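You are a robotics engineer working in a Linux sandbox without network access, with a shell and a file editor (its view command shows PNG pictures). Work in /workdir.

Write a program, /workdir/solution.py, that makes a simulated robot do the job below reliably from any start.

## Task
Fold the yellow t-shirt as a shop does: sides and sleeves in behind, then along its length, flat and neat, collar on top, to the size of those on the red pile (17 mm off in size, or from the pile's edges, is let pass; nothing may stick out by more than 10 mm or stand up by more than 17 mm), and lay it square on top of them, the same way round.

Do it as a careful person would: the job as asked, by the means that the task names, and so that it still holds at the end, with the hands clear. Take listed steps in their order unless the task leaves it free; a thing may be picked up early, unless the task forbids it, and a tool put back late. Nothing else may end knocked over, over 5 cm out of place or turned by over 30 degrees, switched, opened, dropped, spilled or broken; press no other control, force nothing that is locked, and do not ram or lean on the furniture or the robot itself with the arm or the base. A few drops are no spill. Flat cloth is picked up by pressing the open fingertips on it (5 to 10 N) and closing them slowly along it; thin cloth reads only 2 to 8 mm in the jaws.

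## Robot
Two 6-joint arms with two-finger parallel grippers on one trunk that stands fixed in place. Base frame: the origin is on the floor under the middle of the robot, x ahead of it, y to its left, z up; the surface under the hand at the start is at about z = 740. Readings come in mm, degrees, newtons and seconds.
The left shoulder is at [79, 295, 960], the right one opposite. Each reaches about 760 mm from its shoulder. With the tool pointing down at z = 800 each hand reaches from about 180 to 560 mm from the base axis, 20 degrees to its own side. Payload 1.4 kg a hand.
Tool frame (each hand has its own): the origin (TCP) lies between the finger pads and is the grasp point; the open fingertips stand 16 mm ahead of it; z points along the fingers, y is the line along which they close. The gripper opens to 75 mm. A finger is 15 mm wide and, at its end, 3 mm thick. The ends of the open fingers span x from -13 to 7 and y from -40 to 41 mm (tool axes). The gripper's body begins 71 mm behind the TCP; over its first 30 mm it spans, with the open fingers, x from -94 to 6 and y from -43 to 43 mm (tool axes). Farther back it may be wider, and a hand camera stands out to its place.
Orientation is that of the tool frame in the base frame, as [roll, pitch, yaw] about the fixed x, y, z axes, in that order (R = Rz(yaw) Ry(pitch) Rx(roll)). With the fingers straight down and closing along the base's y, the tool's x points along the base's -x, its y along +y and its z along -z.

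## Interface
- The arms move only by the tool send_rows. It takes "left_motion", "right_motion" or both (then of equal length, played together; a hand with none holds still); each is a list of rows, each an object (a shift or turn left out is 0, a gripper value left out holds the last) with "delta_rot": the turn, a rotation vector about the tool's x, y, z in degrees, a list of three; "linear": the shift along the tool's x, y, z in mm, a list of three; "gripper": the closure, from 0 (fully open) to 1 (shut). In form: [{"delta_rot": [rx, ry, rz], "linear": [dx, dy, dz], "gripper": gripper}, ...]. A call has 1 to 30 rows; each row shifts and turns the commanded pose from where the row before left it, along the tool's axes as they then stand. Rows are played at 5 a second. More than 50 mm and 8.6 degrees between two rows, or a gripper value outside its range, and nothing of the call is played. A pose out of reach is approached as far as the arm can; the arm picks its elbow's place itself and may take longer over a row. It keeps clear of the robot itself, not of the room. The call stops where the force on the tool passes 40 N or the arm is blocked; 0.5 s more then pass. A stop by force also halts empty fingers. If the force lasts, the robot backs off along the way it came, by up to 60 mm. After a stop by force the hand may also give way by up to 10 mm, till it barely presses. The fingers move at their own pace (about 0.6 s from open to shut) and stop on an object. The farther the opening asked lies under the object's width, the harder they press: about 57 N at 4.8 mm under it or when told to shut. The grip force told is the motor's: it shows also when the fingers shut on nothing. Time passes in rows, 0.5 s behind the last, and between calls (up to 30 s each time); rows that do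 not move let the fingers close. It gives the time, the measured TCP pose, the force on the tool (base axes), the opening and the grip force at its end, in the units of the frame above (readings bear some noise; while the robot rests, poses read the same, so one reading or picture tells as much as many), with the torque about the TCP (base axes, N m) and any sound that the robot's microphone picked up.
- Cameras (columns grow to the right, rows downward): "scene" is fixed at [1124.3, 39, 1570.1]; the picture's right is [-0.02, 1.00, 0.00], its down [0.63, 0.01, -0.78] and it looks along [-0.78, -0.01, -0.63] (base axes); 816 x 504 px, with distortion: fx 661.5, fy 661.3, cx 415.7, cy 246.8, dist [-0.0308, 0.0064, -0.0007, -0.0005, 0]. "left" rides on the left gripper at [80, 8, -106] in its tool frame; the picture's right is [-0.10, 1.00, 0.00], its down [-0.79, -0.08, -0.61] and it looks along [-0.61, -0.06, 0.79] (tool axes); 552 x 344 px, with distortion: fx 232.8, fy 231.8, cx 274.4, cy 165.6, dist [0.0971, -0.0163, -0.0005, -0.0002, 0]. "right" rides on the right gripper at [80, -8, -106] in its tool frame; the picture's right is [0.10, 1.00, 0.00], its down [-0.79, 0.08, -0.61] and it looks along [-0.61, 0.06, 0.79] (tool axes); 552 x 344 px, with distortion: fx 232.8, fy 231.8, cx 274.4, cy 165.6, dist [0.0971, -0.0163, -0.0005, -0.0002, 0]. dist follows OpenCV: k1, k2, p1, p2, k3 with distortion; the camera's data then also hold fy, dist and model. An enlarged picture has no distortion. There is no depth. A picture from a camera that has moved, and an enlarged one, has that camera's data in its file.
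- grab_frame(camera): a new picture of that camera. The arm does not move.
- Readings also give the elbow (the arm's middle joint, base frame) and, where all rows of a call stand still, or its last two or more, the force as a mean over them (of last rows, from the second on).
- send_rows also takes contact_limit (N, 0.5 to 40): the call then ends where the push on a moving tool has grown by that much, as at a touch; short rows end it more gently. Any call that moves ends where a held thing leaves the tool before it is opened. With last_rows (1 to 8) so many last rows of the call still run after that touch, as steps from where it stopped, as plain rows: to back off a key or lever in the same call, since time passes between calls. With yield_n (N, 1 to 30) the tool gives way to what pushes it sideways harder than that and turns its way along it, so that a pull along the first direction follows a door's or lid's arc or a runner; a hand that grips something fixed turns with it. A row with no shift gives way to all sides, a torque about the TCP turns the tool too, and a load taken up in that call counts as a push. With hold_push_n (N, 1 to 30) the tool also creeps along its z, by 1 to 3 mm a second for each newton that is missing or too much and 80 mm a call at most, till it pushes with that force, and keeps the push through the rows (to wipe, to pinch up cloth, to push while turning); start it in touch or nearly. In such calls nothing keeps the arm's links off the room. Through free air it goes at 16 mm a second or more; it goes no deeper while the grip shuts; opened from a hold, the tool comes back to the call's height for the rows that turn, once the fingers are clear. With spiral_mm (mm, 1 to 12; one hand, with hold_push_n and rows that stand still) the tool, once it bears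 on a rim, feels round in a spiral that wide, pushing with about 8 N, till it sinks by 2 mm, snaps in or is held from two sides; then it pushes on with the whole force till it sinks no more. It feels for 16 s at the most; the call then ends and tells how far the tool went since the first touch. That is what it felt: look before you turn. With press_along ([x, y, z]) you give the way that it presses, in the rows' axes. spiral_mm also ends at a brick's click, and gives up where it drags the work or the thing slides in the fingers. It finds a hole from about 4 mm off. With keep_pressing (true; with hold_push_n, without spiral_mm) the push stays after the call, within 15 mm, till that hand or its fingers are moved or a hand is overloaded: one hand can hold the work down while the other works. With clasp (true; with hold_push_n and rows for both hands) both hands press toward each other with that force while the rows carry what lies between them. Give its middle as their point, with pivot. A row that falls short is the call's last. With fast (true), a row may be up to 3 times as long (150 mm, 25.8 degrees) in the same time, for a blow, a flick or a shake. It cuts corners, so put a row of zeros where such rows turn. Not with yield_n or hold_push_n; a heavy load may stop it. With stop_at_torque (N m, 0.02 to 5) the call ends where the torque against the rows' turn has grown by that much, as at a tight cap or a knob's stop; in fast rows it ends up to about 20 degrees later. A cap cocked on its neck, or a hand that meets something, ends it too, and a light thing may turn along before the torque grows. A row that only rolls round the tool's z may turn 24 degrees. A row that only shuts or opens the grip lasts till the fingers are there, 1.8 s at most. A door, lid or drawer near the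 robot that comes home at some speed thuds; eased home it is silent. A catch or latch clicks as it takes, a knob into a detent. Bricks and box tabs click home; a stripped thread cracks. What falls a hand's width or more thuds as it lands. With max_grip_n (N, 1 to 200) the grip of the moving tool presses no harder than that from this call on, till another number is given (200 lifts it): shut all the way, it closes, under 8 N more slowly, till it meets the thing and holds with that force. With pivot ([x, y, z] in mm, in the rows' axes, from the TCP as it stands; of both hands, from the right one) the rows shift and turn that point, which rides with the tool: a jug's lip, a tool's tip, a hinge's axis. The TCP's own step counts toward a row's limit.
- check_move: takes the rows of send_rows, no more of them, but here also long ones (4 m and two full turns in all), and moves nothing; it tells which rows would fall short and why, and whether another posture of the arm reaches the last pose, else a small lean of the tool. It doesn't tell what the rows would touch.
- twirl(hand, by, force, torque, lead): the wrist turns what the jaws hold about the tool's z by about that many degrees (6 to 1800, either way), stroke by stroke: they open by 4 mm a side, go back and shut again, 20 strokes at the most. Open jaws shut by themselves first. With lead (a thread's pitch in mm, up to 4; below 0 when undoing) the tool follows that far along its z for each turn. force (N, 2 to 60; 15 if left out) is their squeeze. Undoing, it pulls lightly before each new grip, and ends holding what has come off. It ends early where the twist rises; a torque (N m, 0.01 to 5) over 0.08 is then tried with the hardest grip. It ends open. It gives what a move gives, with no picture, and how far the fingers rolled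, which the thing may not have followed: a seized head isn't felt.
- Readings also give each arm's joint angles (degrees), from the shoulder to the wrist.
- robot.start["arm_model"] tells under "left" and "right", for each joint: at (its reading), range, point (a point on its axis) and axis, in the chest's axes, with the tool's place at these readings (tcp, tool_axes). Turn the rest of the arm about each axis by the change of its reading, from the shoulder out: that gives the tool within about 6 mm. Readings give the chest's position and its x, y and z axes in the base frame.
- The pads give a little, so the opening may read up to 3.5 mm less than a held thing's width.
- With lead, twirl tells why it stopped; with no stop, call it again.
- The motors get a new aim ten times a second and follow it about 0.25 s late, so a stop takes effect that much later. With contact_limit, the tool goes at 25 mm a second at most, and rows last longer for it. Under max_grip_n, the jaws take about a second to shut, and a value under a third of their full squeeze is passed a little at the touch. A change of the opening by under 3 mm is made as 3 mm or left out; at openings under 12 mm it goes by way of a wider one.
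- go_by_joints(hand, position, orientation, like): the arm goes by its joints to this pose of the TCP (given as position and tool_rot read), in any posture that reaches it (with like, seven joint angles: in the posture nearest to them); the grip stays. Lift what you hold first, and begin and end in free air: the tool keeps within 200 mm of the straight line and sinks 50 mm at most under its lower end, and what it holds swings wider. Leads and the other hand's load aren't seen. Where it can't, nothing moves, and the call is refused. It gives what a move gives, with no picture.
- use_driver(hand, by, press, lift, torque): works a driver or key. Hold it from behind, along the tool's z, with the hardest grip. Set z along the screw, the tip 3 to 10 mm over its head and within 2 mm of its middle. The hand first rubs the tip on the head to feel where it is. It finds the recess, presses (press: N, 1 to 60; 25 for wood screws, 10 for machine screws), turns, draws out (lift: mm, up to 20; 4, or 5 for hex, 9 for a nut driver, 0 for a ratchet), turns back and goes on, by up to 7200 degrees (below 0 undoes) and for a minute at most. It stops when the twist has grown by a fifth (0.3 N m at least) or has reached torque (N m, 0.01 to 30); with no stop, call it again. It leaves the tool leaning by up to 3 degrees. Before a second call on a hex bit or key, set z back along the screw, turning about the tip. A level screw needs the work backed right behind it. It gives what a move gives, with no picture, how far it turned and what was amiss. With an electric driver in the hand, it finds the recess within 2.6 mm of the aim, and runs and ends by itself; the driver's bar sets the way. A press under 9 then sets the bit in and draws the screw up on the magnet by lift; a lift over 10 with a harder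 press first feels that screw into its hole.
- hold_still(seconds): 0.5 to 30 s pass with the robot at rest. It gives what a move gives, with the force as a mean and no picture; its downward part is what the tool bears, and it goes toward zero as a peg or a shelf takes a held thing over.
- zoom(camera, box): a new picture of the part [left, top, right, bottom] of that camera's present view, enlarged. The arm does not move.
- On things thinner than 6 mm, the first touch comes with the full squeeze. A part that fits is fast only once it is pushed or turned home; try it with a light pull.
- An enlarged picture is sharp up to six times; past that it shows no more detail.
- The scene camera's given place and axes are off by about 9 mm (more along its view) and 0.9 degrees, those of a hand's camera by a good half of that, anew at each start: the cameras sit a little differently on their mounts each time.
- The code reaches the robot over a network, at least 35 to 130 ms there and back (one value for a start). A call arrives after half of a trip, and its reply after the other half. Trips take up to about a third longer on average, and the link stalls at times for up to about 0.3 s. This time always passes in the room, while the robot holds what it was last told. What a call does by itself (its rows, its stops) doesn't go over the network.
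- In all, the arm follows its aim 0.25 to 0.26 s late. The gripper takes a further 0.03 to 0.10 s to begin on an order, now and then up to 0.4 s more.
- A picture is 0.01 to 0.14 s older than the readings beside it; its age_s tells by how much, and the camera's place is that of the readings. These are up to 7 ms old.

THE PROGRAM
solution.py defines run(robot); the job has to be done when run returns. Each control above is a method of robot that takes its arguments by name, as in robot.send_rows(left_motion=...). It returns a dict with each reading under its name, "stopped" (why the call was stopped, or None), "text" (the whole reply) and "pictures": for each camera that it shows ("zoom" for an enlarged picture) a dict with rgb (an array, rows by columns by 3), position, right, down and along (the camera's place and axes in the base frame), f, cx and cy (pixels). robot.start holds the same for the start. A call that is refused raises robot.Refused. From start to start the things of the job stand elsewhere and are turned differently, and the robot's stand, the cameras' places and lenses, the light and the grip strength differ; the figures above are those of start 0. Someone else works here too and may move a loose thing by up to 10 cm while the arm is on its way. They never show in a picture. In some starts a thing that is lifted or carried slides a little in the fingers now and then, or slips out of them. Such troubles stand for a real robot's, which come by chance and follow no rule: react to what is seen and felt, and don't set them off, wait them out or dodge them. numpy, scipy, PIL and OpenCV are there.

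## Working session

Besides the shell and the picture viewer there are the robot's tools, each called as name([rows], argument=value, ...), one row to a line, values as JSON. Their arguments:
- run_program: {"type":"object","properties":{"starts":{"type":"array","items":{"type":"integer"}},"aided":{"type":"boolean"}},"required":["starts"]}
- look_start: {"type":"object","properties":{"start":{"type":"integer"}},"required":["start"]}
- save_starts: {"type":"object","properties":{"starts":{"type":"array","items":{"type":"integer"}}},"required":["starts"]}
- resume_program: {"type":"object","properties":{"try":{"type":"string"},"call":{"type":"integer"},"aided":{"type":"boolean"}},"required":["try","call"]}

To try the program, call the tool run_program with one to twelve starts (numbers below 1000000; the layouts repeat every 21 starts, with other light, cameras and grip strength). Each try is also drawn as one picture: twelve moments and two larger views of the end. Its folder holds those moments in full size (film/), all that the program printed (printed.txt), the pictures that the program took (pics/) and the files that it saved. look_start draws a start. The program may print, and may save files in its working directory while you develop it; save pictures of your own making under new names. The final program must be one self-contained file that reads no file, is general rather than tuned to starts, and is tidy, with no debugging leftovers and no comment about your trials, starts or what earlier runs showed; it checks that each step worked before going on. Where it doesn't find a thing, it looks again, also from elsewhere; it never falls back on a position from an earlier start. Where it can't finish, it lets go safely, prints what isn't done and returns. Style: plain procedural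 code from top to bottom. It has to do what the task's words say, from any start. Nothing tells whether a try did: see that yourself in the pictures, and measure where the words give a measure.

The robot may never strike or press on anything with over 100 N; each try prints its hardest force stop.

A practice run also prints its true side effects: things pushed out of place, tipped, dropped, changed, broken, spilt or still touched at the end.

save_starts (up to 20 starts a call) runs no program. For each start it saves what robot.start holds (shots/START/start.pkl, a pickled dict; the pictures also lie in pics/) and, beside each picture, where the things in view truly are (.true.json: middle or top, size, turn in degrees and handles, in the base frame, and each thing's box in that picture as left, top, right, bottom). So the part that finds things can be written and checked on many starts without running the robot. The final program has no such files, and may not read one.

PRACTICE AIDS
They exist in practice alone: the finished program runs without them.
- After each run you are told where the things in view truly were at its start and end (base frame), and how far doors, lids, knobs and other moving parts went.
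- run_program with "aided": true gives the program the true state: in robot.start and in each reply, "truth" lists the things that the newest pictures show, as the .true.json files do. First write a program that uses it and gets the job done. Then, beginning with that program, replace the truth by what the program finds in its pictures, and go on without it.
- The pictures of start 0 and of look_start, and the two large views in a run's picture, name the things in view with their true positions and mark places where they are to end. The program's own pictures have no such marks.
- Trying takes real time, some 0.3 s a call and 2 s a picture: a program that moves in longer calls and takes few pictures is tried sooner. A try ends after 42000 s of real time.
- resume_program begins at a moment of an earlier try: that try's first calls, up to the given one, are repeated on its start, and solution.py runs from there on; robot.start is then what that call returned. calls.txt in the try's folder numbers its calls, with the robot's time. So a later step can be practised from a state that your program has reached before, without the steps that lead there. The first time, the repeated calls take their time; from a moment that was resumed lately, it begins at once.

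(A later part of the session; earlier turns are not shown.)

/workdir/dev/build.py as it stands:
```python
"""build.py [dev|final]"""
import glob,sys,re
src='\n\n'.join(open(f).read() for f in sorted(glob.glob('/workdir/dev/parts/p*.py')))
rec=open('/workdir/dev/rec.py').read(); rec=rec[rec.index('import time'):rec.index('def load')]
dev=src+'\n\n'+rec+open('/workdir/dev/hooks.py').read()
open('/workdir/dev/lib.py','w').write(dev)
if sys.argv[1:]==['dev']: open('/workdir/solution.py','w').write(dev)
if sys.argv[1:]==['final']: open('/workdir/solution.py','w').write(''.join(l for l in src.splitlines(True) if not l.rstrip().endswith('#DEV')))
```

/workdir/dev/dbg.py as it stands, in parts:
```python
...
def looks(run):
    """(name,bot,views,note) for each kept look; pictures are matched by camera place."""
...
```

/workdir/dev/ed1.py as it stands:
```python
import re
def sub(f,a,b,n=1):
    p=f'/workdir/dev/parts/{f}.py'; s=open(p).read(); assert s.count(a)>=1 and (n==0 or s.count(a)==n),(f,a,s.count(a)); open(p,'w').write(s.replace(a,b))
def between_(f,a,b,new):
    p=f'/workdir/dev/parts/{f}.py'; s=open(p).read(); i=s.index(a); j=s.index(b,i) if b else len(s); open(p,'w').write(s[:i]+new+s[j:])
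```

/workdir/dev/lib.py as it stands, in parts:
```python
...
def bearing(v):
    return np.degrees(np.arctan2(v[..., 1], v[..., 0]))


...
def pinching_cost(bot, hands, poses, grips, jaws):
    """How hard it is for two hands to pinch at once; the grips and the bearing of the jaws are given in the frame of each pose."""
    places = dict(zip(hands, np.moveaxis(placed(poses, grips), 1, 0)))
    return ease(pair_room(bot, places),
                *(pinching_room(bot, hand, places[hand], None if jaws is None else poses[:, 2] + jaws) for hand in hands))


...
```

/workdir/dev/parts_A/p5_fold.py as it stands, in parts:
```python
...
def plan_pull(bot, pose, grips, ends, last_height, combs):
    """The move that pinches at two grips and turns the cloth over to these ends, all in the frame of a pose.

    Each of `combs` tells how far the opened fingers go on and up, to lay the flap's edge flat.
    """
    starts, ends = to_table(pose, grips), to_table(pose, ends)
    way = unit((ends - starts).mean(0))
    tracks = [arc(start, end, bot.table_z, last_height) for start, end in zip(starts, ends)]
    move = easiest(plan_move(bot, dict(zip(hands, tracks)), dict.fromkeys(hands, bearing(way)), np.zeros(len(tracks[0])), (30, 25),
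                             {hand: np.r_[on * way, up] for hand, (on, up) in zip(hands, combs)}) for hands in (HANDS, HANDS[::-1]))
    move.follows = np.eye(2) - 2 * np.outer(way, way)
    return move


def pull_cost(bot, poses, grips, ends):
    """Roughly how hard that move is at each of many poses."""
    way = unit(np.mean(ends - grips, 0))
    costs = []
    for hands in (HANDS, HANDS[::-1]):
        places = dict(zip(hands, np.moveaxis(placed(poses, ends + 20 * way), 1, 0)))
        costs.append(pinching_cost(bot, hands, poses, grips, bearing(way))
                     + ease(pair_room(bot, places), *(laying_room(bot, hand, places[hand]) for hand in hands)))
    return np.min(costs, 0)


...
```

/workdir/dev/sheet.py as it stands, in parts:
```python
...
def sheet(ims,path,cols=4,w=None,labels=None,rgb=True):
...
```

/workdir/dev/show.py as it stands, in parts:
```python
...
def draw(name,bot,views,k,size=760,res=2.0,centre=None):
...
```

```bash
cd /workdir/dev; cat show5.py peeks.py dbg.py | cut -c1-260; grep -h -A4 "MOVE length" ../runs/029_*/printed.txt | grep -E "MOVE|got|laid|lost|missed" | sed -E 's/ +/ /g; s/cost 0.0//' | cut -c1-250
```

```text
"""show5.py run kind : before/after pairs of a kind of move"""
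from dbg import *
import glob,os
from show import draw
from multiprocessing import Pool
opt=dict(a.split('=') for a in sys.argv[3:] if '=' in a); S=[a for a in sys.argv[3:] if '=' not in a]; N=int(opt.get('cols',8)); size=int(opt.get('size',660)); res=float(opt.get('res',3.3))
runs=[f'{sys.argv[1]}_start{s}' for s in S] or sorted((os.path.basename(p) for p in glob.glob(f'/workdir/runs/{sys.argv[1]}_*')),key=lambda r:int(r.split('start')[1]))
def face(k):
    y=[t for t in k['truth'] or [] if 'yellow' in t['name']]
    if not y: return '?'
    c=np.array(y[0]['own_corners'])[:,:2]; n=np.array(y[0]['neck'][:2]); a=n-c[2:].mean(0); b=c[3]-c[2]
    return 'U' if a[0]*b[1]-a[1]*b[0]>0 else 'D'
def one(r):
    L=looks(r); row=[]
    for a,b in zip(L,L[1:]):
        if b[0]==sys.argv[2] and b[3]['marks'] and opt.get('from',face(a[3]))==face(a[3]):
            a=(a[0],a[1],a[2],dict(a[3],marks=b[3]['marks'][::2]))
            row+=[(draw(*l,size,res),f"{r.split('start')[1]} #{l[3]['n']} {l[0][:5]} {face(l[3])}") for l in (a,b)]
    return row
with Pool(2) as p: R=sum(p.map(one,runs),[])
sheet([a for a,_ in R],'/workdir/view/a.png',N,labels=[b for _,b in R])
"""peeks.py cols width run... : all peek pictures"""
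from dbg import *
ims=[];lab=[]
for spec in sys.argv[3:]:
    r,*pick=spec.split(':',1); L=load('/workdir/runs/'+(r if 'start' in r else r.replace('_','_start',1))); got=[]
    for e,f in zip(L,L[1:]):
        if f[1]=='note:peek' and 'zoom' in e[3].get('pictures',{}): got.append((dec(e[3]['pictures']['zoom'])['rgb'],f"{r} {f[2]['tag']}"))
    if pick: got=[g for g in got if any(p in g[1] for p in pick[0].split(','))]
    ims+=[g[0] for g in got]; lab+=[g[1] for g in got]
sheet(ims,'/workdir/view/b.png',int(sys.argv[1]),int(sys.argv[2]),labels=lab)
"""Development helpers: top-down pictures and replay of logged runs."""
import sys; sys.path.insert(0,'/workdir/dev')
from lib import *
from rec import *
from sheet import sheet
np.set_printoptions(precision=1,suppress=True,linewidth=220)
def top_grid(centre,size,res):
    g=np.mgrid[size/2:-size/2:-res,size/2:-size/2:-res]
    return np.moveaxis(g,0,-1)+centre
def top_px(p,centre,size,res): return np.round(((size/2-(np.asarray(p)[...,:2]-centre))/res)[...,::-1]).astype(np.int32)
def top_view(bot,views,centre,size=800,res=1.5,z=None):
    P=at_height(top_grid(centre,size,res),z or bot.table_z+4).astype('f4'); acc=0; W=1e-12
    for v in views:
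        C,A=camera_pose(bot,v); d=P-C
        ok=np.ones(v.rgb.shape[:2],'u1')
        if v.camera in HANDS and 'dist' in v.lens: ok[gripper_mask(v.camera)]=0
        ok=np.pad(ok[1:-1,1:-1],1); known=cv2.morphologyEx(v.masks.max(2),cv2.MORPH_CLOSE,disk(4))>0
        w=np.minimum(cv2.distanceTransform(ok*known,cv2.DIST_L2,3)/10,1)**3+1e-6*ok
        w=seen_at(bot,v,w.astype('f4'),P)*(-d[...,2]/length(d))**16
        im=v.rgb.astype('f4')*np.exp([bot.casts[v.camera][0],0,bot.casts[v.camera][1]]).astype('f4')
        g=v.masks[...,0]>0
        if g.sum()>500: im*=160/np.median(im[...,1][g])
        acc=acc+seen_at(bot,v,im,P)*w[...,None]; W=W+w
    return np.clip(acc/W[...,None],0,255).astype('u1')
def things(robot,name): return [t for t in robot.truth if name in t['name']]
class Replay:
    """Answers calls from a log, in order."""
    Refused=RuntimeError
    def __init__(s,run):
        s.L=[e for e in load('/workdir/runs/'+run) if not e[1].startswith('note')]; s.i=0; s.start=s._get()
    def _get(s):
        d=dict(s.L[s.i][3]); s.i+=1; d['pictures']={c:dec(p) for c,p in d['pictures'].items()}
        if d.get('truth'): s.truth=d['truth']
        return d
    def note(s,*a,**k): pass
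    def __getattr__(s,name):
        def call(**k):
            assert s.L[s.i][1]==name,(s.i,s.L[s.i][1],name)
            return s._get()
        return call
def slim(bot):
    return {k:v for k,v in vars(bot).items() if k in('errors','arms','scene_errors','table','table_z','pile','mounts','casts','fingertips')}|{'lenses':{h:{k:v for k,v in l.items() if k!='rgb'} for h,l in bot.lenses.items()}}
def pack(views): return [{k:(cv2.imencode('.png',x,[cv2.IMWRITE_PNG_COMPRESSION,1])[1] if k=='rgb' else x) for k,x in vars(v).items() if k!='masks'} for v in views]
def unpack(k):
    bot=SimpleNamespace(**k['bot']); views=[]
    for d in k['views']:
        v=SimpleNamespace(**d); v.rgb=cv2.imdecode(v.rgb,1); v.masks=colour_masks(v.rgb,bot.casts[v.camera]); views.append(v)
    return bot,views
def notes(run,name): return [(e[0],e[2]) for e in load('/workdir/runs/'+run) if e[1]=='note:'+name]
def start_no():
    import os; return int(os.getcwd().split('start')[-1].split('_')[0])
def keep(robot,bot,name,shirt,**k):
    robot.note('look',what=name,bot=slim(bot),views=[{a:b for a,b in vars(v).items() if a not in('masks','rgb')} for v in shirt.views],outline=shirt.outline,truth=robot.truth,**k)
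    y=things(robot,'yellow')
    print('LOOK',name,'area',len(shirt.points)*4,y[0] if y else None,flush=True)
def looks(run):
    """(name,bot,views,note) for each kept look; pictures are matched by camera place."""
    L=load('/workdir/runs/'+run); pics={}; out=[]
    for n,name,k,d in L:
        for c,p in d.get('pictures',{}).items(): pics[c,tuple(np.array(p['position'],float))]=p
        if name=='note:look':
            bot=SimpleNamespace(**k['bot']); views=[]
            for x in k['views']:
                v=SimpleNamespace(**x); v.rgb=dec(pics.get((v.camera,tuple(v.told[0]))))['rgb']; v.masks=colour_masks(v.rgb,bot.casts[v.camera]); views.append(v)
            out.append((k['what'],bot,views,dict(k,n=n)))
    return out
def resumed(robot,run,what):
    """The bot as it was kept in an earlier run, with a known aim."""
    k=[e[2] for e in load('/workdir/runs/'+run) if e[1]=='note:look' and (e[2]['what']==what or e[0]==what)][-1]
    bot=SimpleNamespace(**k['bot'],robot=robot,reply=robot.start,views=[None]*50,aim_lost=set(HANDS),lookouts={h:lookouts(h) for h in HANDS})
    if 'left_position' not in bot.reply: bot.reply=robot.hold_still(seconds=0.5)
    robot.start=dict(robot.start,pictures=robot.grab_frame(camera='scene')['pictures'])
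    bot.aim={h:read_joints(bot.reply,h) for h in HANDS}; regain_aim(bot)
    return bot,k
def variant():
    import os
    for i in range(100):
        try: os.mkdir(f'/tmp/variant/{i}'); return i
        except FileExistsError: pass
def guarded(f):
    def run(robot):
        import traceback
        try: f(Rec(robot))
        except Exception: traceback.print_exc(file=sys.stdout)
        print('cpu',time.process_time(),time.strftime('%H:%M:%S')); print(' '*3000)
    return run
def close_up(bot,hand,tag=''):
    bot.robot.grab_frame(camera=hand)
def peek(bot,point,half=110,camera='scene',tag=''):
    """A zoomed picture round a point."""
    v=SimpleNamespace(camera=camera,nudge=np.zeros(3))
    if camera=='scene':
        if not hasattr(bot,'scene_pic'): bot.scene_pic=bot.robot.grab_frame(camera='scene')['pictures']['scene']
        v.told=told_pose(bot.scene_pic); lens=bot.scene_pic; W,H=816,504
    else:
        v.q=read_joints(bot.reply,camera); v.torques=weight_torques(AS_TOLD[camera],v.q); lens=bot.lenses[camera]; W,H=552,344
    C,A=camera_pose(bot,v); p=np.r_[point[:2],point[2] if len(point)>2 else bot.table_z+15]
    c=pixels_of(lens,(p-C)@A); r=lens['f']*half/length(p-C)*np.array([1,H/W]); c=np.clip(c,r,[W,H]-r)
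    try: bot.robot.zoom(camera=camera,box=np.clip(np.r_[c-r,c+r],0,[W,H,W,H]).astype(int).tolist()); bot.robot.note('peek',tag=tag)
    except Exception as e: print('peek',e)
def look(bot,name,near,height=3,**k):
    s=find_shirt(bot,near,height); keep(bot.robot,bot,name,s,**k); return s
MOVE length strain 4.2  right [278. 28. 740.8]->[651.7 111.8 767.6] jaws [-177.4 166.5] lean [10. 60.] left [260. 168. 743.6]->[608.2 246.1 767.6] jaws [ 2.6 -5.5] lean [35. 24.8] 
 got right [0.8 2.4 1.9] w3.5 left [5.1 1.1 1.5] w4.3 
MOVE length strain 4.2  right [268. 58. 742.9]->[630.2 114.5 767.6] jaws [178.9 167.7] lean [28. 60.] left [256. 170. 743.6]->[607.5 224.8 767.6] jaws [ 178.9 -173.4] lean [35. 24.8] 
 got right [-0.5 -2.7 0.5] w3.6 left [ 7. -1.9 3.8] w1.9 
MOVE length strain 3.7  right [ 298. -178. 742.5]->[679.2 -93. 768.1] jaws [-167.4 -179.4] lean [20. 48.4] left [268. -42. 743.4]->[648.6 42.8 768.1] jaws [12.6 9.1] lean [28. 48.4] 
 got right [3.1 2.1 0.4] w2.8 left [1.9 2.6 0.5] w2.2 
MOVE length strain 4.2  right [302. -36. 742.6]->[686.1 8.5 768.2] jaws [-173.4 -170.9] lean [20. 48.4] left [296. 88. 744.7]->[663.6 130.6 768.2] jaws [6.6 2.2] lean [40. 48.4] 
 got right [ 0. -0.5 0. ] w4.0 left [ 3.4 2.6 -1.6] w2.0 
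MOVE length strain 4.9  right [272. 68. 741.6]->[642.5 95.4 768.4] jaws [174.2 165.2] lean [10. 60.] left [258. 228. 743.4]->[632.7 255.8 768.4] jaws [174.2 175.3] lean [25. 35.5] 
 got right [ 3.3 -2.3 -1.3] w3.0 left [ 6.1 -0.3 1.4] w4.0 
MOVE length strain 6.4  right [250. 110. 741.6]->[634.7 92.6 768.4] jaws [177.4 165.4] lean [10. 60.] left [258. 254. 744.4]->[639.7 236.7 768.4] jaws [177.4 173.4] lean [35. 35.5] 
 got right [-1. -1.5 -0.9] w4.3 left [ 4.5 -0.9 2. ] w3.6 
MOVE length strain 2.4  right [298. -40. 742.8]->[694. -82.4 768.4] jaws [173.9 178.4] lean [20. 45.] left [328. 92. 744.4]->[692.6 53. 768.4] jaws [-6.1 2. ] lean [35. 62.] 
 missed right [3.4 0.6 0.2] w0.0 left [ 1.7 2.9 -0.4] w3.6 
MOVE length strain 2.2  right [302. -44. 742.8]->[689. -85.2 768.4] jaws [173.9 177.8] lean [20. 45.] left [328. 90. 744.4]->[691.8 51.3 768.4] jaws [-6.1 1.8] lean [35. 62.] 
 got right [ 3. -0.1 -0. ] w2.6 left [ 1.2 5.4 -0.8] w4.2 
MOVE length strain 2.2  right [ 330. -190. 741.9]->[694.5 -54.6 768.1] jaws [20.4 48.2] lean [15. 60.] left [286. -52. 743.4]->[637.7 78.6 768.1] jaws [20.4 23.8] lean [28. 48.4] 
 got right [7.8 2.5 3. ] w5.3 left [ 4.1 3. -0.5] w3.2 
MOVE length strain 9.8  right [ 292. -306. 741.6]->[ 681.2 -218.9 767.8] jaws [12.6 20.5] lean [15. 30.] left [ 268. -172. 743.8]->[645.8 -87.4 767.8] jaws [ 2.6 -5.2] lean [35. 62.] 
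 missed right [10.6 -0.1 2.2] w4.2 left [ 2. 4.6 -0.9] w0.0 
MOVE length strain 9.3  right [ 292. -300. 741.6]->[ 666.2 -231.6 767.8] jaws [10.4 6.5] lean [15. 35.5] left [ 264. -162. 743.8]->[643.5 -92.6 767.8] jaws [ 0.4 -5.3] lean [35. 60.] 
 got right [9.1 1.3 2.4] w4.2 left [ 4.5 1.7 -0.6] w2.7 
MOVE length strain 3.2  right [318. -12. 743.6]->[710.1 -45.8 768.3] jaws [175.1 177.7] lean [28. 62.] left [348. 108. 744.3]->[701.1 77.6 768.3] jaws [ -4.9 -18.4] lean [35. 48.4] 
 got right [ 0.9 -4.8 -0.2] w2.7 left [ 6.4 1. -0. ] w2.0 
MOVE length strain 2.2  right [ 346. -182. 740.1]->[684.2 3.1 768.1] jaws [28.7 25.6] lean [ 0. 48.8] left [284. -38. 744.6]->[596.3 133. 768.1] jaws [18.7 15.5] lean [40. 48.4] 
 got right [5.1 1. 1.8] w2.9 left [-1.3 3.9 -0.4] w2.1 
```

```bash
cd /workdir/dev; ./py show5.py 029 length cols=6 size=480 res=1.9; python3 -c "
from PIL import Image; print(Image.open('/workdir/view/a.png').size)"
```

```text
(1518, 1012)
```

View /workdir/view/a.png

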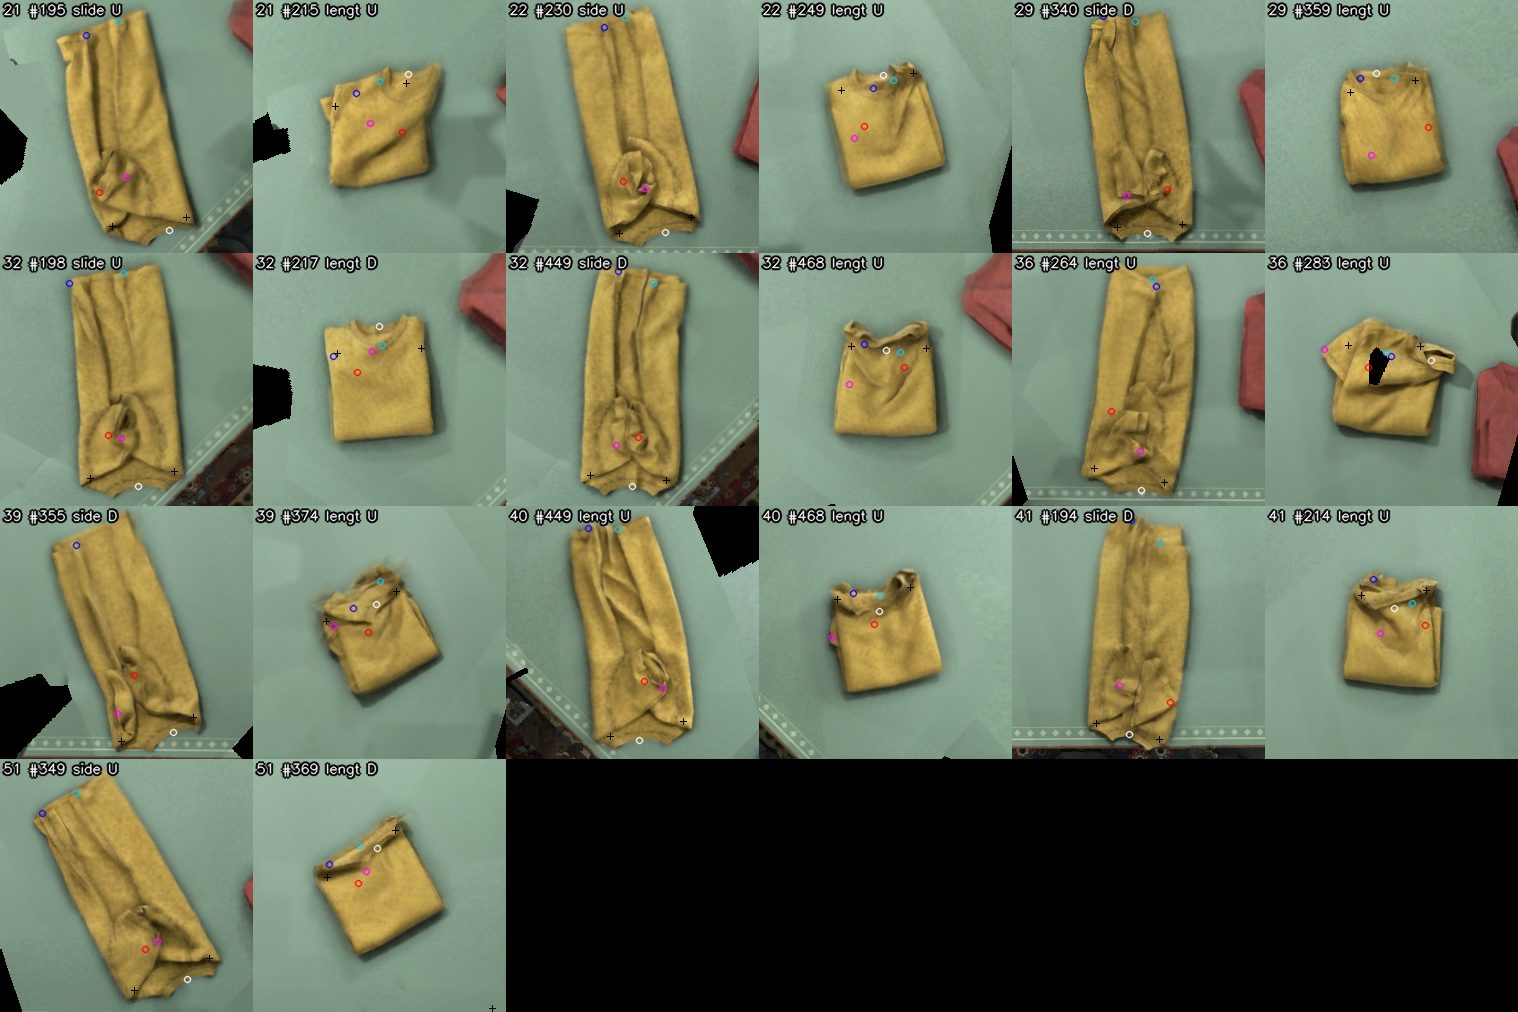

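```bash
cd /workdir/dev; cat t_slide2.py | cut -c1-250; ./py t_slide2.py | cut -c1-170 | head -50; cat mock.py | cut -c1-240
```

```text
from dbg import *
from t_feas import blob
D=pickle.load(open('/workdir/dev/slides.pkl','rb')); ims=[];lab=[]; R=[]
for d in D:
    A,B=blob(d['before']),blob(d['after']); tips=d['tips']
    poses=at_height(tips.mean(0),np.degrees(np.unwrap(np.radians(bearing(tips[0]-tips[1])))))
    own=from_table(poses[0],A.outline); pts=from_table(poses[0],tips[:,0]); cloth=from_table(poses[0],A.points[::60])
    p=least_squares(lambda p:map_value(B.distance,to_table(p,own[::3])),poses[-1],loss='cauchy',f_scale=8).x
    bad=np.percentile(np.abs(map_value(B.distance,to_table(p,own))),92)
    f1=f2=0; 
    c,s,ang=cv2.minAreaRect(cloth.astype('f4')); ax=heading(ang+90*(s[1]>s[0])); ay=ax[::-1]*[-1,1]; u=cloth@ax; width=len(A.points)*4/np.ptp(u)
    F1=[];F2=[]
    for a,b in zip(poses,poses[1:]):
        ways=unit(from_table(a,to_table(b,cloth))-cloth)
        pushed=np.maximum(((cloth-pts[:,None])*ways).sum(-1),0)
        near=length(cloth-pts[:,None]).argmin(0); pushed=pushed[near,np.arange(len(cloth))]
        F1.append(np.sqrt((pushed**2).mean()))
        M=[]
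        for k,sg in ((np.argmax(pts@ax),1),(np.argmin(pts@ax),-1)):
            o=sg*(cloth-pts[k])@ax>0; r=cloth[o]-pts[k]; M.append(abs((r[:,0]*ways[o,1]-r[:,1]*ways[o,0]).sum())*240*6/width**2)
        F2.append(max(M))
    way=length(placed(poses,cloth)[-1]-placed(poses,cloth)[0])
    R.append((bad,d['name'],width,length(pts[0]-pts[1]),np.mean(F1),np.mean(F2),poses[-1,2]-poses[0,2],way.mean()))
    im=np.full((220,220,3),255,'u1'); P=lambda q:np.round(110+(np.c_[q@ay,-(q@ax)]-[cloth.mean(0)@ay,-cloth.mean(0)@ax])*[-1,1]*[-1,1]/2.8).astype('i4')
    cv2.polylines(im,[P(own)],True,(0,0,0),1); cv2.polylines(im,[P(from_table(p,B.outline))],True,(255,0,0),1)
    for q in P(pts): cv2.circle(im,tuple(q.tolist()),4,(0,0,255),-1)
    m=len(poses)//2; g=cloth[::14]; w=unit(from_table(poses[m-1],to_table(poses[m],g))-g)
    for a,b in zip(P(g),P(g+25*w)): cv2.arrowedLine(im,tuple(a.tolist()),tuple(b.tolist()),(0,150,0),1,tipLength=0.4)
    ims.append(im); lab.append('%s b%.0f p%.0f m%.0f'%(d['name'][1:],bad,np.mean(F1),np.mean(F2)))
o=np.argsort([-r[0] for r in R]); o=[i for i in o if R[i][2]>205]
for i in o: print('bad %.0f %s width %.0f apart %.0f pushed %.0f moment %.0f turn %.0f way %.0f'%R[i])
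sheet([ims[i] for i in o],'/workdir/view/a.png',7,labels=[lab[i] for i in o])
bad 85 016:20#237 width 260 apart 175 pushed 80 moment 744 turn -82 way 184
bad 74 017:9#185 width 248 apart 230 pushed 64 moment 282 turn 57 way 176
bad 49 029:34#440 width 248 apart 158 pushed 44 moment 932 turn -68 way 144
bad 45 029:41#518 width 323 apart 280 pushed 56 moment 543 turn 53 way 133
bad 41 029:34#206 width 244 apart 158 pushed 51 moment 939 turn -65 way 140
bad 39 029:26#499 width 254 apart 266 pushed 71 moment 126 turn -45 way 189
bad 38 029:40#214 width 244 apart 146 pushed 38 moment 950 turn -53 way 115
bad 30 017:3#315 width 260 apart 269 pushed 31 moment 246 turn 80 way 201
bad 28 017:3#189 width 264 apart 300 pushed 65 moment 72 turn 98 way 203
bad 26 029:21#457 width 310 apart 261 pushed 62 moment 156 turn -88 way 220
bad 24 029:29#188 width 263 apart 146 pushed 43 moment 1037 turn 75 way 160
bad 22 029:26#146 width 241 apart 230 pushed 70 moment 254 turn -49 way 189
bad 19 029:36#185 width 303 apart 257 pushed 54 moment 285 turn -30 way 79
bad 17 017:15#237 width 251 apart 180 pushed 51 moment 660 turn 66 way 151
bad 13 029:36#222 width 252 apart 269 pushed 27 moment 114 turn -41 way 163
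bad 12 029:40#407 width 256 apart 293 pushed 38 moment 151 turn 83 way 200
bad 12 017:8#176 width 258 apart 270 pushed 49 moment 306 turn 55 way 120
bad 12 017:7#259 width 249 apart 257 pushed 41 moment 268 turn -77 way 188
bad 11 029:21#159 width 267 apart 292 pushed 52 moment 196 turn -85 way 188
bad 11 017:5#141 width 254 apart 292 pushed 53 moment 221 turn 66 way 143
bad 11 017:3#270 width 328 apart 261 pushed 64 moment 147 turn 38 way 95
bad 9 017:15#353 width 259 apart 182 pushed 55 moment 689 turn 66 way 154
bad 9 029:41#163 width 251 apart 285 pushed 51 moment 234 turn 72 way 157
bad 9 017:4#314 width 255 apart 305 pushed 58 moment 203 turn 80 way 169
bad 9 029:40#177 width 303 apart 246 pushed 58 moment 497 turn 27 way 76
bad 8 017:1#223 width 253 apart 280 pushed 37 moment 264 turn -60 way 146
bad 8 029:32#164 width 251 apart 152 pushed 58 moment 754 turn 85 way 192
bad 8 029:29#309 width 254 apart 266 pushed 49 moment 213 turn 71 way 155
bad 7 017:9#154 width 316 apart 266 pushed 55 moment 276 turn -29 way 74
bad 6 017:6#132 width 253 apart 177 pushed 53 moment 974 turn 84 way 181
bad 6 017:12#280 width 251 apart 247 pushed 67 moment 171 turn 50 way 199
bad 5 029:22#210 width 257 apart 266 pushed 63 moment 114 turn 45 way 240
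bad 5 016:10#221 width 242 apart 280 pushed 52 moment 182 turn 74 way 157
bad 5 017:10#289 width 257 apart 266 pushed 63 moment 183 turn 52 way 175
bad 5 016:6#154 width 240 apart 257 pushed 47 moment 74 turn 24 way 70
bad 5 017:2#123 width 255 apart 202 pushed 42 moment 743 turn 73 way 157
bad 5 029:39#335 width 248 apart 247 pushed 63 moment 179 turn 53 way 208
bad 4 029:32#405 width 272 apart 266 pushed 51 moment 217 turn 63 way 141
bad 3 029:51#288 width 238 apart 230 pushed 62 moment 197 turn 41 way 244
"""Kinematic mock: the cloth does what is meant."""
import sys,io,contextlib,os; os.environ['OPENBLAS_NUM_THREADS']='1'
import lib
from lib import *
from t_feas import fake,blob,lay as LAY
S=pickle.load(open('/workdir/dev/setA.pkl','rb'))
diag=shape_of(np.unpackbits(S[45]['patch']).reshape(MAP_SHAPE)>0).outline
a,b=diag[diag[:,1].argmax()],diag[diag[:,1].argmin()]
DIAG=from_table(np.r_[(a+b)/2,bearing(a-b)+90],diag)   # cuff at +y
class Robot:
    Refused=RuntimeError; truth=[]; n=0
    def __init__(s):
        s.pose={h:tip_pose(AS_TOLD[h],PARKED) for h in HANDS}; s.pose={h:(t+T@TIP_TO_TCP,T) for h,(t,T) in s.pose.items()}; s.w=dict.fromkeys(HANDS,75.); s.gap=1e3; s.low=1e3; s.rows=0; s.calls=0
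    def note(s,*a,**k): pass
    def reply(s):
        d=dict(stopped=None,text='',time_s=s.rows*0.2+s.calls*0.6)
        for h,(p,T) in s.pose.items(): d[h+'_position']=p; d[h+'_tool_rot']=Rotation.from_matrix(T).as_euler('xyz',degrees=True); d[h+'_gripper_width']=s.w[h]
        return d
    def send_rows(s,fast=False,**k):
        s.calls+=1
        for i in range(len(next(iter(k.values())))):
            for key,rows in k.items():
                h=key[:-7]; p,T=s.pose[h]; r=rows[i]; s.pose[h]=p+T@r['linear'],T@twist(r['delta_rot'])
                assert length(np.array(r['linear']))<=(150 if fast else 50) and length(np.array(r['delta_rot']))<=(25.8 if fast else 8.6)
                if 'gripper' in r: s.w[h]=max(3,75*(1-r['gripper']))
            B=[arm_balls(AS_TOLD[h],read_joints(s.reply(),h)) for h in HANDS]; g=room_between(*B); l=min(room_around(x,740) for x in B); s.rows+=1
            who='<'.join(f.name for f in traceback.extract_stack()[-4:-2][::-1])+f'[{i}]'
            if l<-12 and 'let_go' in who: print('LOW',l,i,[(read_joints(s.reply(),h),tip_pose(AS_TOLD[h],read_joints(s.reply(),h))[0]) for h in HANDS])
            if g<s.gap: s.gap,s.gw=g,who
            if l<s.low and 'pinch' not in who: s.low,s.lw=l,who+('P' if min(room_around(x,0) for x in B)<=l else 'T')
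        return s.reply()
def one(start,face):
    bot=fake(start); bot.robot=R=Robot(); bot.reply=R.reply(); bot.aim={h:PARKED.copy() for h in HANDS}; bot.aim_lost=set(); lib.DEV.peeks=False
    lib.onto_line=lambda bot,marks,*a:{h:np.zeros(3) for h in marks}
    W=SimpleNamespace(poly=np.array(LAY[start]['yellow'][:2])+110*heading(np.arange(0,360,40.)),face=face,pose=None,log=[],pat=0,tug=TUG)
    LO={h:lookouts(h) for h in HANDS}; rng=np.random.default_rng(start)
    def find_shirt(bot,near=None,height=3):
        travel(bot,{h:LO[h][rng.integers(2000)] for h in HANDS},75); return blob(W.poly)
    lib.find_shirt=find_shirt; lib.survey=lambda b:0; lib.find_pile=lambda b:0; lib.shows_front=lambda b,s,p,l:W.face; lib.whole_thickness=lambda b,seen,c,l:seen; lib.heights_of=lambda b,p,q:np.array([[*to_table(q,[100,20]),45.]]*30 if not 
    def log(kind,move):
        if len(W.log)>17: raise GiveUp('long')
        W.log.append(f"{kind}{'' if W.pose is None else '@%.0f'%wrap(W.pose[2])}:{move.strain:.0f}"+(f'!gap{R.gap:.0f}:{R.gw}' if R.gap<19 else '')+(f'!low{R.low:.0f}:{R.lw}' if R.low<-3 else '')); R.gap=R.low=1e3
    def carry(bot,move):
        CARRY(bot,move); tips=[tip_pose(bot.arms[h],p[[0,-3]])[0][:,:2] for h,p in move.paths.items()]; k=move.kind
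        if k=='line': W.poly=to_table(move.lay,[[15,0],[-200,70],[-480,0],[-200,-70]]); W.pose=None
        if k in('ends','shoulders'): side=np.sign(from_table(move.lay,tips[0][1])[1])
        if k=='ends': W.poly=to_table(move.lay,DIAG*[1,side])
        if k=='shoulders': W.pose=moved(move.lay,50+rng.normal()*5,rng.normal()*5,rng.normal()*2); W.own=SHIRT_CORNERS.copy(); W.face=W.face==(side>0)
        if k=='shoulders' and W.tug and not W.face: W.own[:,0]-=30*(W.own[:,0]>-80); W.tug-=1
        if k=='tug': W.own=SHIRT_CORNERS.copy()
        if k=='side': sd=np.sign(from_table(W.pose,tips[0][0])[1]); W.own=np.vstack([between(a,b,30) for a,b in zip(W.own,np.roll(W.own,-1,0))])[::3 if len(W.own)<50 else 30]; W.own=W.own[sd*W.own[:,1]<94]; i=np.argmax(length(W.own-np.roll(
        if k=='length': W.pose=pack_after(bot,moved(W.pose,-215)); W.own=corners_of(bot.pile.size)
        if k=='tow': k+='(%.0f,%.0f,%.0f)'%(*from_table(bot.pile.pose,W.pose[:2]),wrap(W.pose[2]-bot.pile.pose[2])); W.pose=moved(bot.pile.pose,*rng.normal(size=3)*[9,9,4])
        if k=='nudge': W.pose=bot.pile.pose
        if W.pose is not None: W.poly=to_table(W.pose,W.own)
        log(k,move); return True
    def sl(bot,move):
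        SLIDE(bot,move); W.pose=np.r_[move.goal[:2]+(W.pose[:2]-W.cur[:2])@turn(2,move.goal[2]-W.cur[2])[:2,:2].T,move.goal[2]+W.pose[2]-W.cur[2]]; W.poly=to_table(W.pose,W.own); log('SLIDE',move)
    def mw(bot,shirt,pose,*a): W.cur=pose; return MW(bot,shirt,pose,*a)
    lib.carry_out=carry; lib.slide=sl; lib.make_way=mw
    def pat_(bot,*a):
        PAT(bot,*a); W.pat+=1; log('pat',SimpleNamespace(strain=0))
    lib.pat=pat_
    def spoilt(bot,r):
        if r: raise GiveUp('spoilt '+str(r))
    lib.dev_spoilt=spoilt; t=time.process_time()
    try: lib.do_job(bot)
    except GiveUp as e: W.log.append('FAIL '+str(e))
    except Exception: W.log.append('ERR '+traceback.format_exc())
    return f"{start} {'up' if face else 'dn'} {time.process_time()-t:.0f}s T{R.reply()['time_s']:.0f} "+' '.join(W.log)
CARRY,SLIDE,MW,PAT=lib.carry_out,lib.slide,lib.make_way,lib.pat; TUG=int(os.environ.get('TUG',0))
def quiet(a):
    with contextlib.redirect_stdout(io.StringIO()) as f: r=one(*a)
    open(f'/tmp/mock_{a[0]}_{a[1]}.txt','w').write(f.getvalue()); return r
if __name__=='__main__':
    from multiprocessing import Pool
    jobs=[(int(a.rstrip('ud')),f) for a in sys.argv[1:] for f in {'u':[True],'d':[False]}.get(a[-1],[True,False])]
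    with Pool(2) as p:
        for r in p.imap(quiet,jobs): print(r,flush=True)
```

```bash
cd /workdir/dev; cp -r parts parts_A2; python3 build.py >/dev/null; (time ./py mock.py 1d 2u 4d 5u 6d 8u 13d 11d 2>&1) 2>&1 | cut -c1-260
```

```text
1 dn 19s T123 line:0 ends:1 shoulders@154:1 side@154:2!gap16:travel<come_down[7] SLIDE@-154:1 side@-154:4!gap10:travel<come_down[7] length@26:5 SLIDE@-19:1 tow(113,246,0)@-21:0 pat@-21:0
2 up 32s T163 line:0 ends:1 shoulders@165:1 shoulders@-26:1 side@-26:1 SLIDE@43:4 side@43:0 SLIDE@138:3 SLIDE@178:1 length@-2:1 tow(167,262,-0)@-6:1 nudge@-2:0 pat@-2:0
4 dn 21s T134 line:0 ends:1 shoulders@156:1 side@156:3!gap16:travel<come_down[7] SLIDE@-128:1 side@-128:0 SLIDE@-166:1 length@14:1 tow(246,256,0)@8:2 nudge@14:0 pat@14:0
5 up 29s T159 line:0 ends:1 shoulders@175:1 shoulders@-9:1 side@-9:2!gap18:let_go<carry_out[2] SLIDE@32:1 side@32:1 SLIDE@175:4 length@-5:2 SLIDE@10:1 tow(123,250,-0)@8:0 nudge@10:0 pat@10:0
6 dn 21s T138 line:0 ends:1 shoulders@163:1 side@163:4 SLIDE@-124:2 side@-124:0 SLIDE@-177:1 length@3:1 tow(231,277,0)@1:1 nudge@3:0 pat@3:0
8 up 33s T162 line:0 ends:1 shoulders@169:1 shoulders@-23:1 side@-23:1 SLIDE@41:3 side@41:0 SLIDE@131:5 SLIDE@-161:2 length@19:2 tow(181,252,0)@18:1 nudge@19:0 pat@19:0
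13 dn 36s T149 line:0 ends:1 shoulders@-145:4 side@-145:2 SLIDE@146:3!low-5:slide<sl[6]T SLIDE@116:1 side@116:2 SLIDE@-169:2 length@11:7 SLIDE@-56:0 tow(103,249,-0)@-57:1 nudge@-56:1 pat@-56:0
11 dn 23s T126 line:0 ends:1 shoulders@156:1 side@156:3 SLIDE@-120:3!gap17:travel<come_down[7]!low-26:travel<come_down[7]P side@-120:1 SLIDE@180:1 length@-0:6 SLIDE@46:0 tow(57,255,1)@47:2 pat@47:0

real	1m59.125s
user	3m19.450s
sys	0m15.205s
```

```bash
cd /workdir/dev; cat > /tmp/e.py <<'E'
import sys; sys.path.insert(0,'/workdir/dev')
from ed1 import *
sub('p5_fold',"np.zeros(len(tracks[0])), (30, 25),","np.zeros(len(tracks[0])), (30 if last_height > 25 else 90, 25),")
sub('p5_fold',"costs.append(pinching_cost(bot, hands, poses, grips, bearing(way))","costs.append(pinching_cost(bot, hands, poses, grips, bearing(way) if abs(way[0]) > 0.7 else None)")
E
python3 /tmp/e.py; python3 build.py >/dev/null; ./py mock.py 1d 2u 4d 5u 6d 8u 13d 11d 2>&1 | sed -E 's/![^ ]*//g' | cut -c1-260; cp parts_A2/p5_fold.py parts/; cat t_feas.py | head -30 | cut -c1-220
```

```text
1 dn 24s T132 line:0 ends:1 shoulders@154:1 side@154:2 SLIDE@123:1 side@123:1 SLIDE@161:1 length@-19:3 SLIDE@-19:1 tow(112,246,-0)@-17:0 pat@-17:0
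2 up 33s T163 line:0 ends:1 shoulders@165:1 shoulders@-26:1 side@-26:1 SLIDE@43:4 side@43:1 SLIDE@138:3 SLIDE@178:1 length@-2:1 tow(167,262,-0)@-6:1 nudge@-2:0 pat@-2:0
4 dn 22s T133 line:0 ends:1 shoulders@164:0 side@164:3 SLIDE@-128:1 side@-128:0 SLIDE@-166:1 length@14:1 tow(246,255,-0)@8:2 nudge@14:0 pat@14:0
5 up 29s T159 line:0 ends:1 shoulders@175:1 shoulders@-9:1 side@-9:2 SLIDE@32:1 side@32:1 SLIDE@175:4 length@-5:2 SLIDE@10:1 tow(123,250,-0)@8:0 nudge@10:0 pat@10:0
6 dn 21s T138 line:0 ends:1 shoulders@163:1 side@163:2 SLIDE@-124:1 side@-124:0 SLIDE@-177:1 length@3:1 tow(231,277,0)@1:1 nudge@3:0 pat@3:0
8 up 34s T162 line:0 ends:1 shoulders@169:1 shoulders@-23:1 side@-23:2 SLIDE@41:3 side@41:0 SLIDE@131:5 SLIDE@-161:2 length@19:2 tow(181,252,0)@18:1 nudge@19:0 pat@19:0
13 dn 37s T149 line:0 ends:1 shoulders@-145:4 side@-145:2 SLIDE@146:3 SLIDE@116:1 side@116:0 SLIDE@-169:2 length@11:7 SLIDE@-56:0 tow(103,249,-0)@-57:1 nudge@-56:1 pat@-56:0
11 dn 25s T126 line:0 ends:1 shoulders@156:1 side@156:2 SLIDE@-120:3 side@-120:1 SLIDE@180:1 length@-0:6 SLIDE@46:0 tow(57,255,1)@47:2 pat@47:0
from dbg import *
import pickle
lay=pickle.load(open('/workdir/dev/layouts.pkl','rb'))
def fake(s):
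    t=lay[s]['red'][0] if lay[s]['red'] else dict(centre=[720,-101],yaw=-45)
    return SimpleNamespace(arms=AS_TOLD,table=lay[s]['table'],table_z=740.,fold_back=True,pile=SimpleNamespace(pose=np.r_[t['centre'][:2],t['yaw']+90.],size=np.array([224.5,186]),top=782.))
def blob(tips):
    p=np.zeros(MAP_SHAPE,'u1'); cv2.fillPoly(p,[np.round((np.array(tips)-MAP_ORIGIN)/CELL)[:,::-1].astype(np.int32)],1); return shape_of(p>0)
def show(n,m): print(f' {n}:',None if m is None else f'{getattr(m,"lay","")} c{getattr(m,"cost",0):.1f} s{m.strain:.1f}',end=';')
if __name__=='__main__':
  for s in map(int,sys.argv[1:]):
    bot=fake(s); t=time.time(); print(s,end=' ')
    m=plan_draw_out(bot,(np.array(lay[s]['yellow'][:2],float),0.)); show('draw',m)
    if not m: print(); continue
    o=to_table(m.lay,[[15,0],[-200,90],[-480,0],[-200,-90]]); m=plan_by_ends(bot,blob(o),o[[0,2]]); show('ends',m)
    if not m: print(); continue
    o=to_table(m.lay,np.array([[0,255],[0,-255],[-300,-125]])*[1,m.side])
    for face in (True,False):
      for bot.fold_back in (True,False):
        h=plan_by_side(bot,blob(o),o[[2,1]],1,face); show(f'\n     side up={face} back={bot.fold_back}',h)
        if h and face==(h.side==1):
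            pose=h.pose; print(' pose',pose,end='')
            for sg in ([h.side] if h.folds else [1,-1]):
                show('sl',plan_pull(bot,[(to_table(pose,CUFF_GRIP*[1,sg]),pose[2]+90)],[to_table(pose,[-143,-17*sg])]))
            show('len',plan_pull(bot,[(to_table(pose,[-416,0]),pose[2])],[to_table(pose,[-40,0])]))
            show('len2',plan_pull(bot,[(to_table(pose,[-416,y]),pose[2]) for y in(68,-68)],[to_table(pose,[-40,y]) for y in (68,-68)]))
            show('carry',plan_onto_pile(bot,np.r_[to_table(pose,[-222,0]),pose[2]],True,np.r_[to_table(bot.pile.pose,[-110,0]),bot.pile.pose[2]]))
    print('  t',round(time.time()-t),flush=True)
```

```bash
cd /workdir/dev; cat > show7.py <<'E'
"""show7.py runs prevkinds nextkinds : states after one kind of move that were followed by another"""
from dbg import *
import glob,os
from show import draw
from multiprocessing import Pool
opt=dict(a.split('=') for a in sys.argv[4:]); N=int(opt.get('cols',8)); size=int(opt.get('size',660)); res=float(opt.get('res',3.3))
runs=sorted((os.path.basename(p) for r in sys.argv[1].split(',') for p in glob.glob(f'/workdir/runs/{r}_*')),key=lambda r:int(r.split('start')[1]))
def face(k):
    y=[t for t in k['truth'] or [] if 'yellow' in t['name']]
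    if not y: return '?'
    c=np.array(y[0]['own_corners'])[:,:2]; n=np.array(y[0]['neck'][:2]); a=n-c[2:].mean(0); b=c[3]-c[2]
    return 'U' if a[0]*b[1]-a[1]*b[0]>0 else 'D'
def one(r):
    L=looks(r); row=[]
    for a,b in zip(L,L[1:]):
        if a[0] in sys.argv[2].split(',') and b[0].split()[0] in sys.argv[3].split(','):
            a=(a[0],a[1],a[2],dict(a[3],marks=b[3]['marks'][::2]))
            row+=[(draw(*l,size,res),f"{r.split('start')[1]} #{l[3]['n']} {l[0][:4]} {face(l[3])}") for l in ((a,b) if opt.get('pair') else (a,))]
    return row
with Pool(2) as p: R=sum(p.map(one,runs),[])
R=R[int(opt.get('skip',0)):][:int(opt.get('n',48))]
sheet([a for a,_ in R],'/workdir/view/a.png',N,labels=[b for _,b in R])
E
python3 build.py >/dev/null; ./py show7.py 029 shoulders,hem,tug line cols=7 res=3
```

```text
(no output)
```

View /workdir/view/a.png

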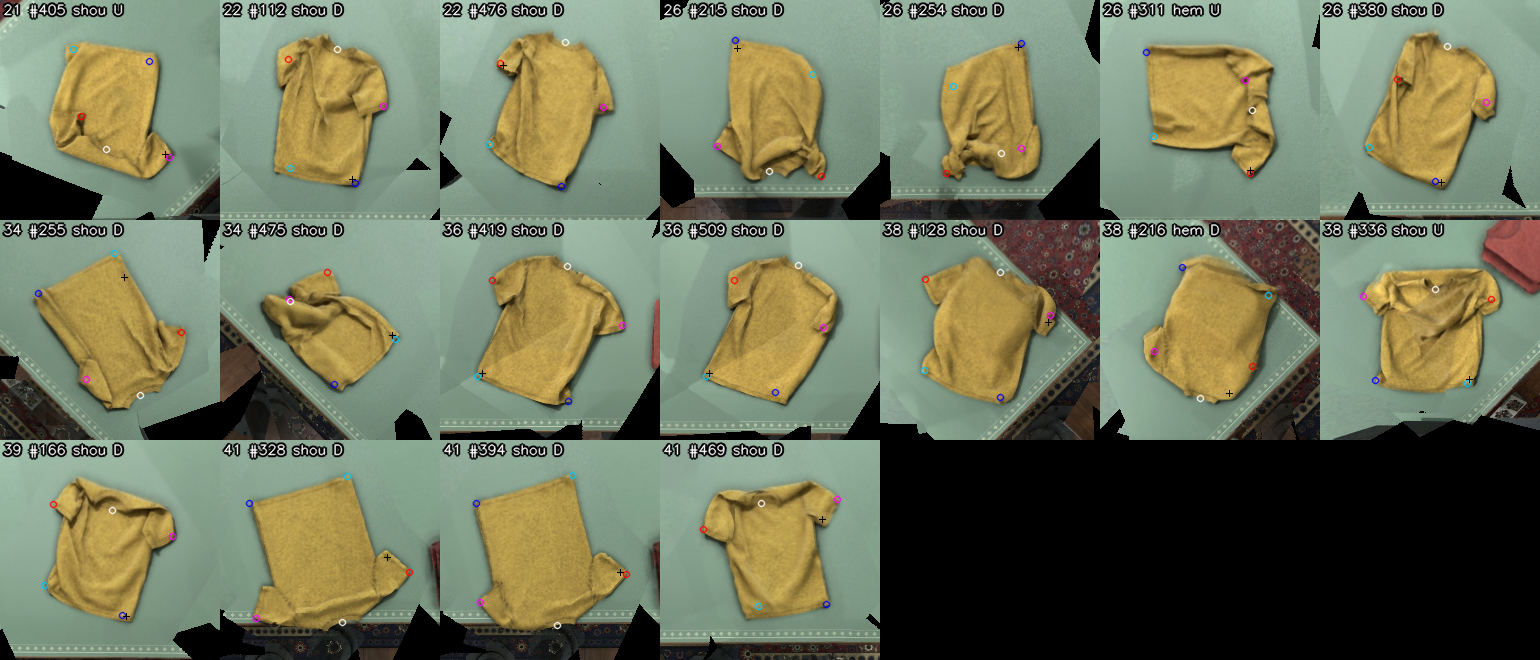

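```bash
cd /workdir/dev; ./py show7.py 029 ends line cols=8 res=3.4 size=650 n=40
```

```text
(no output)
```

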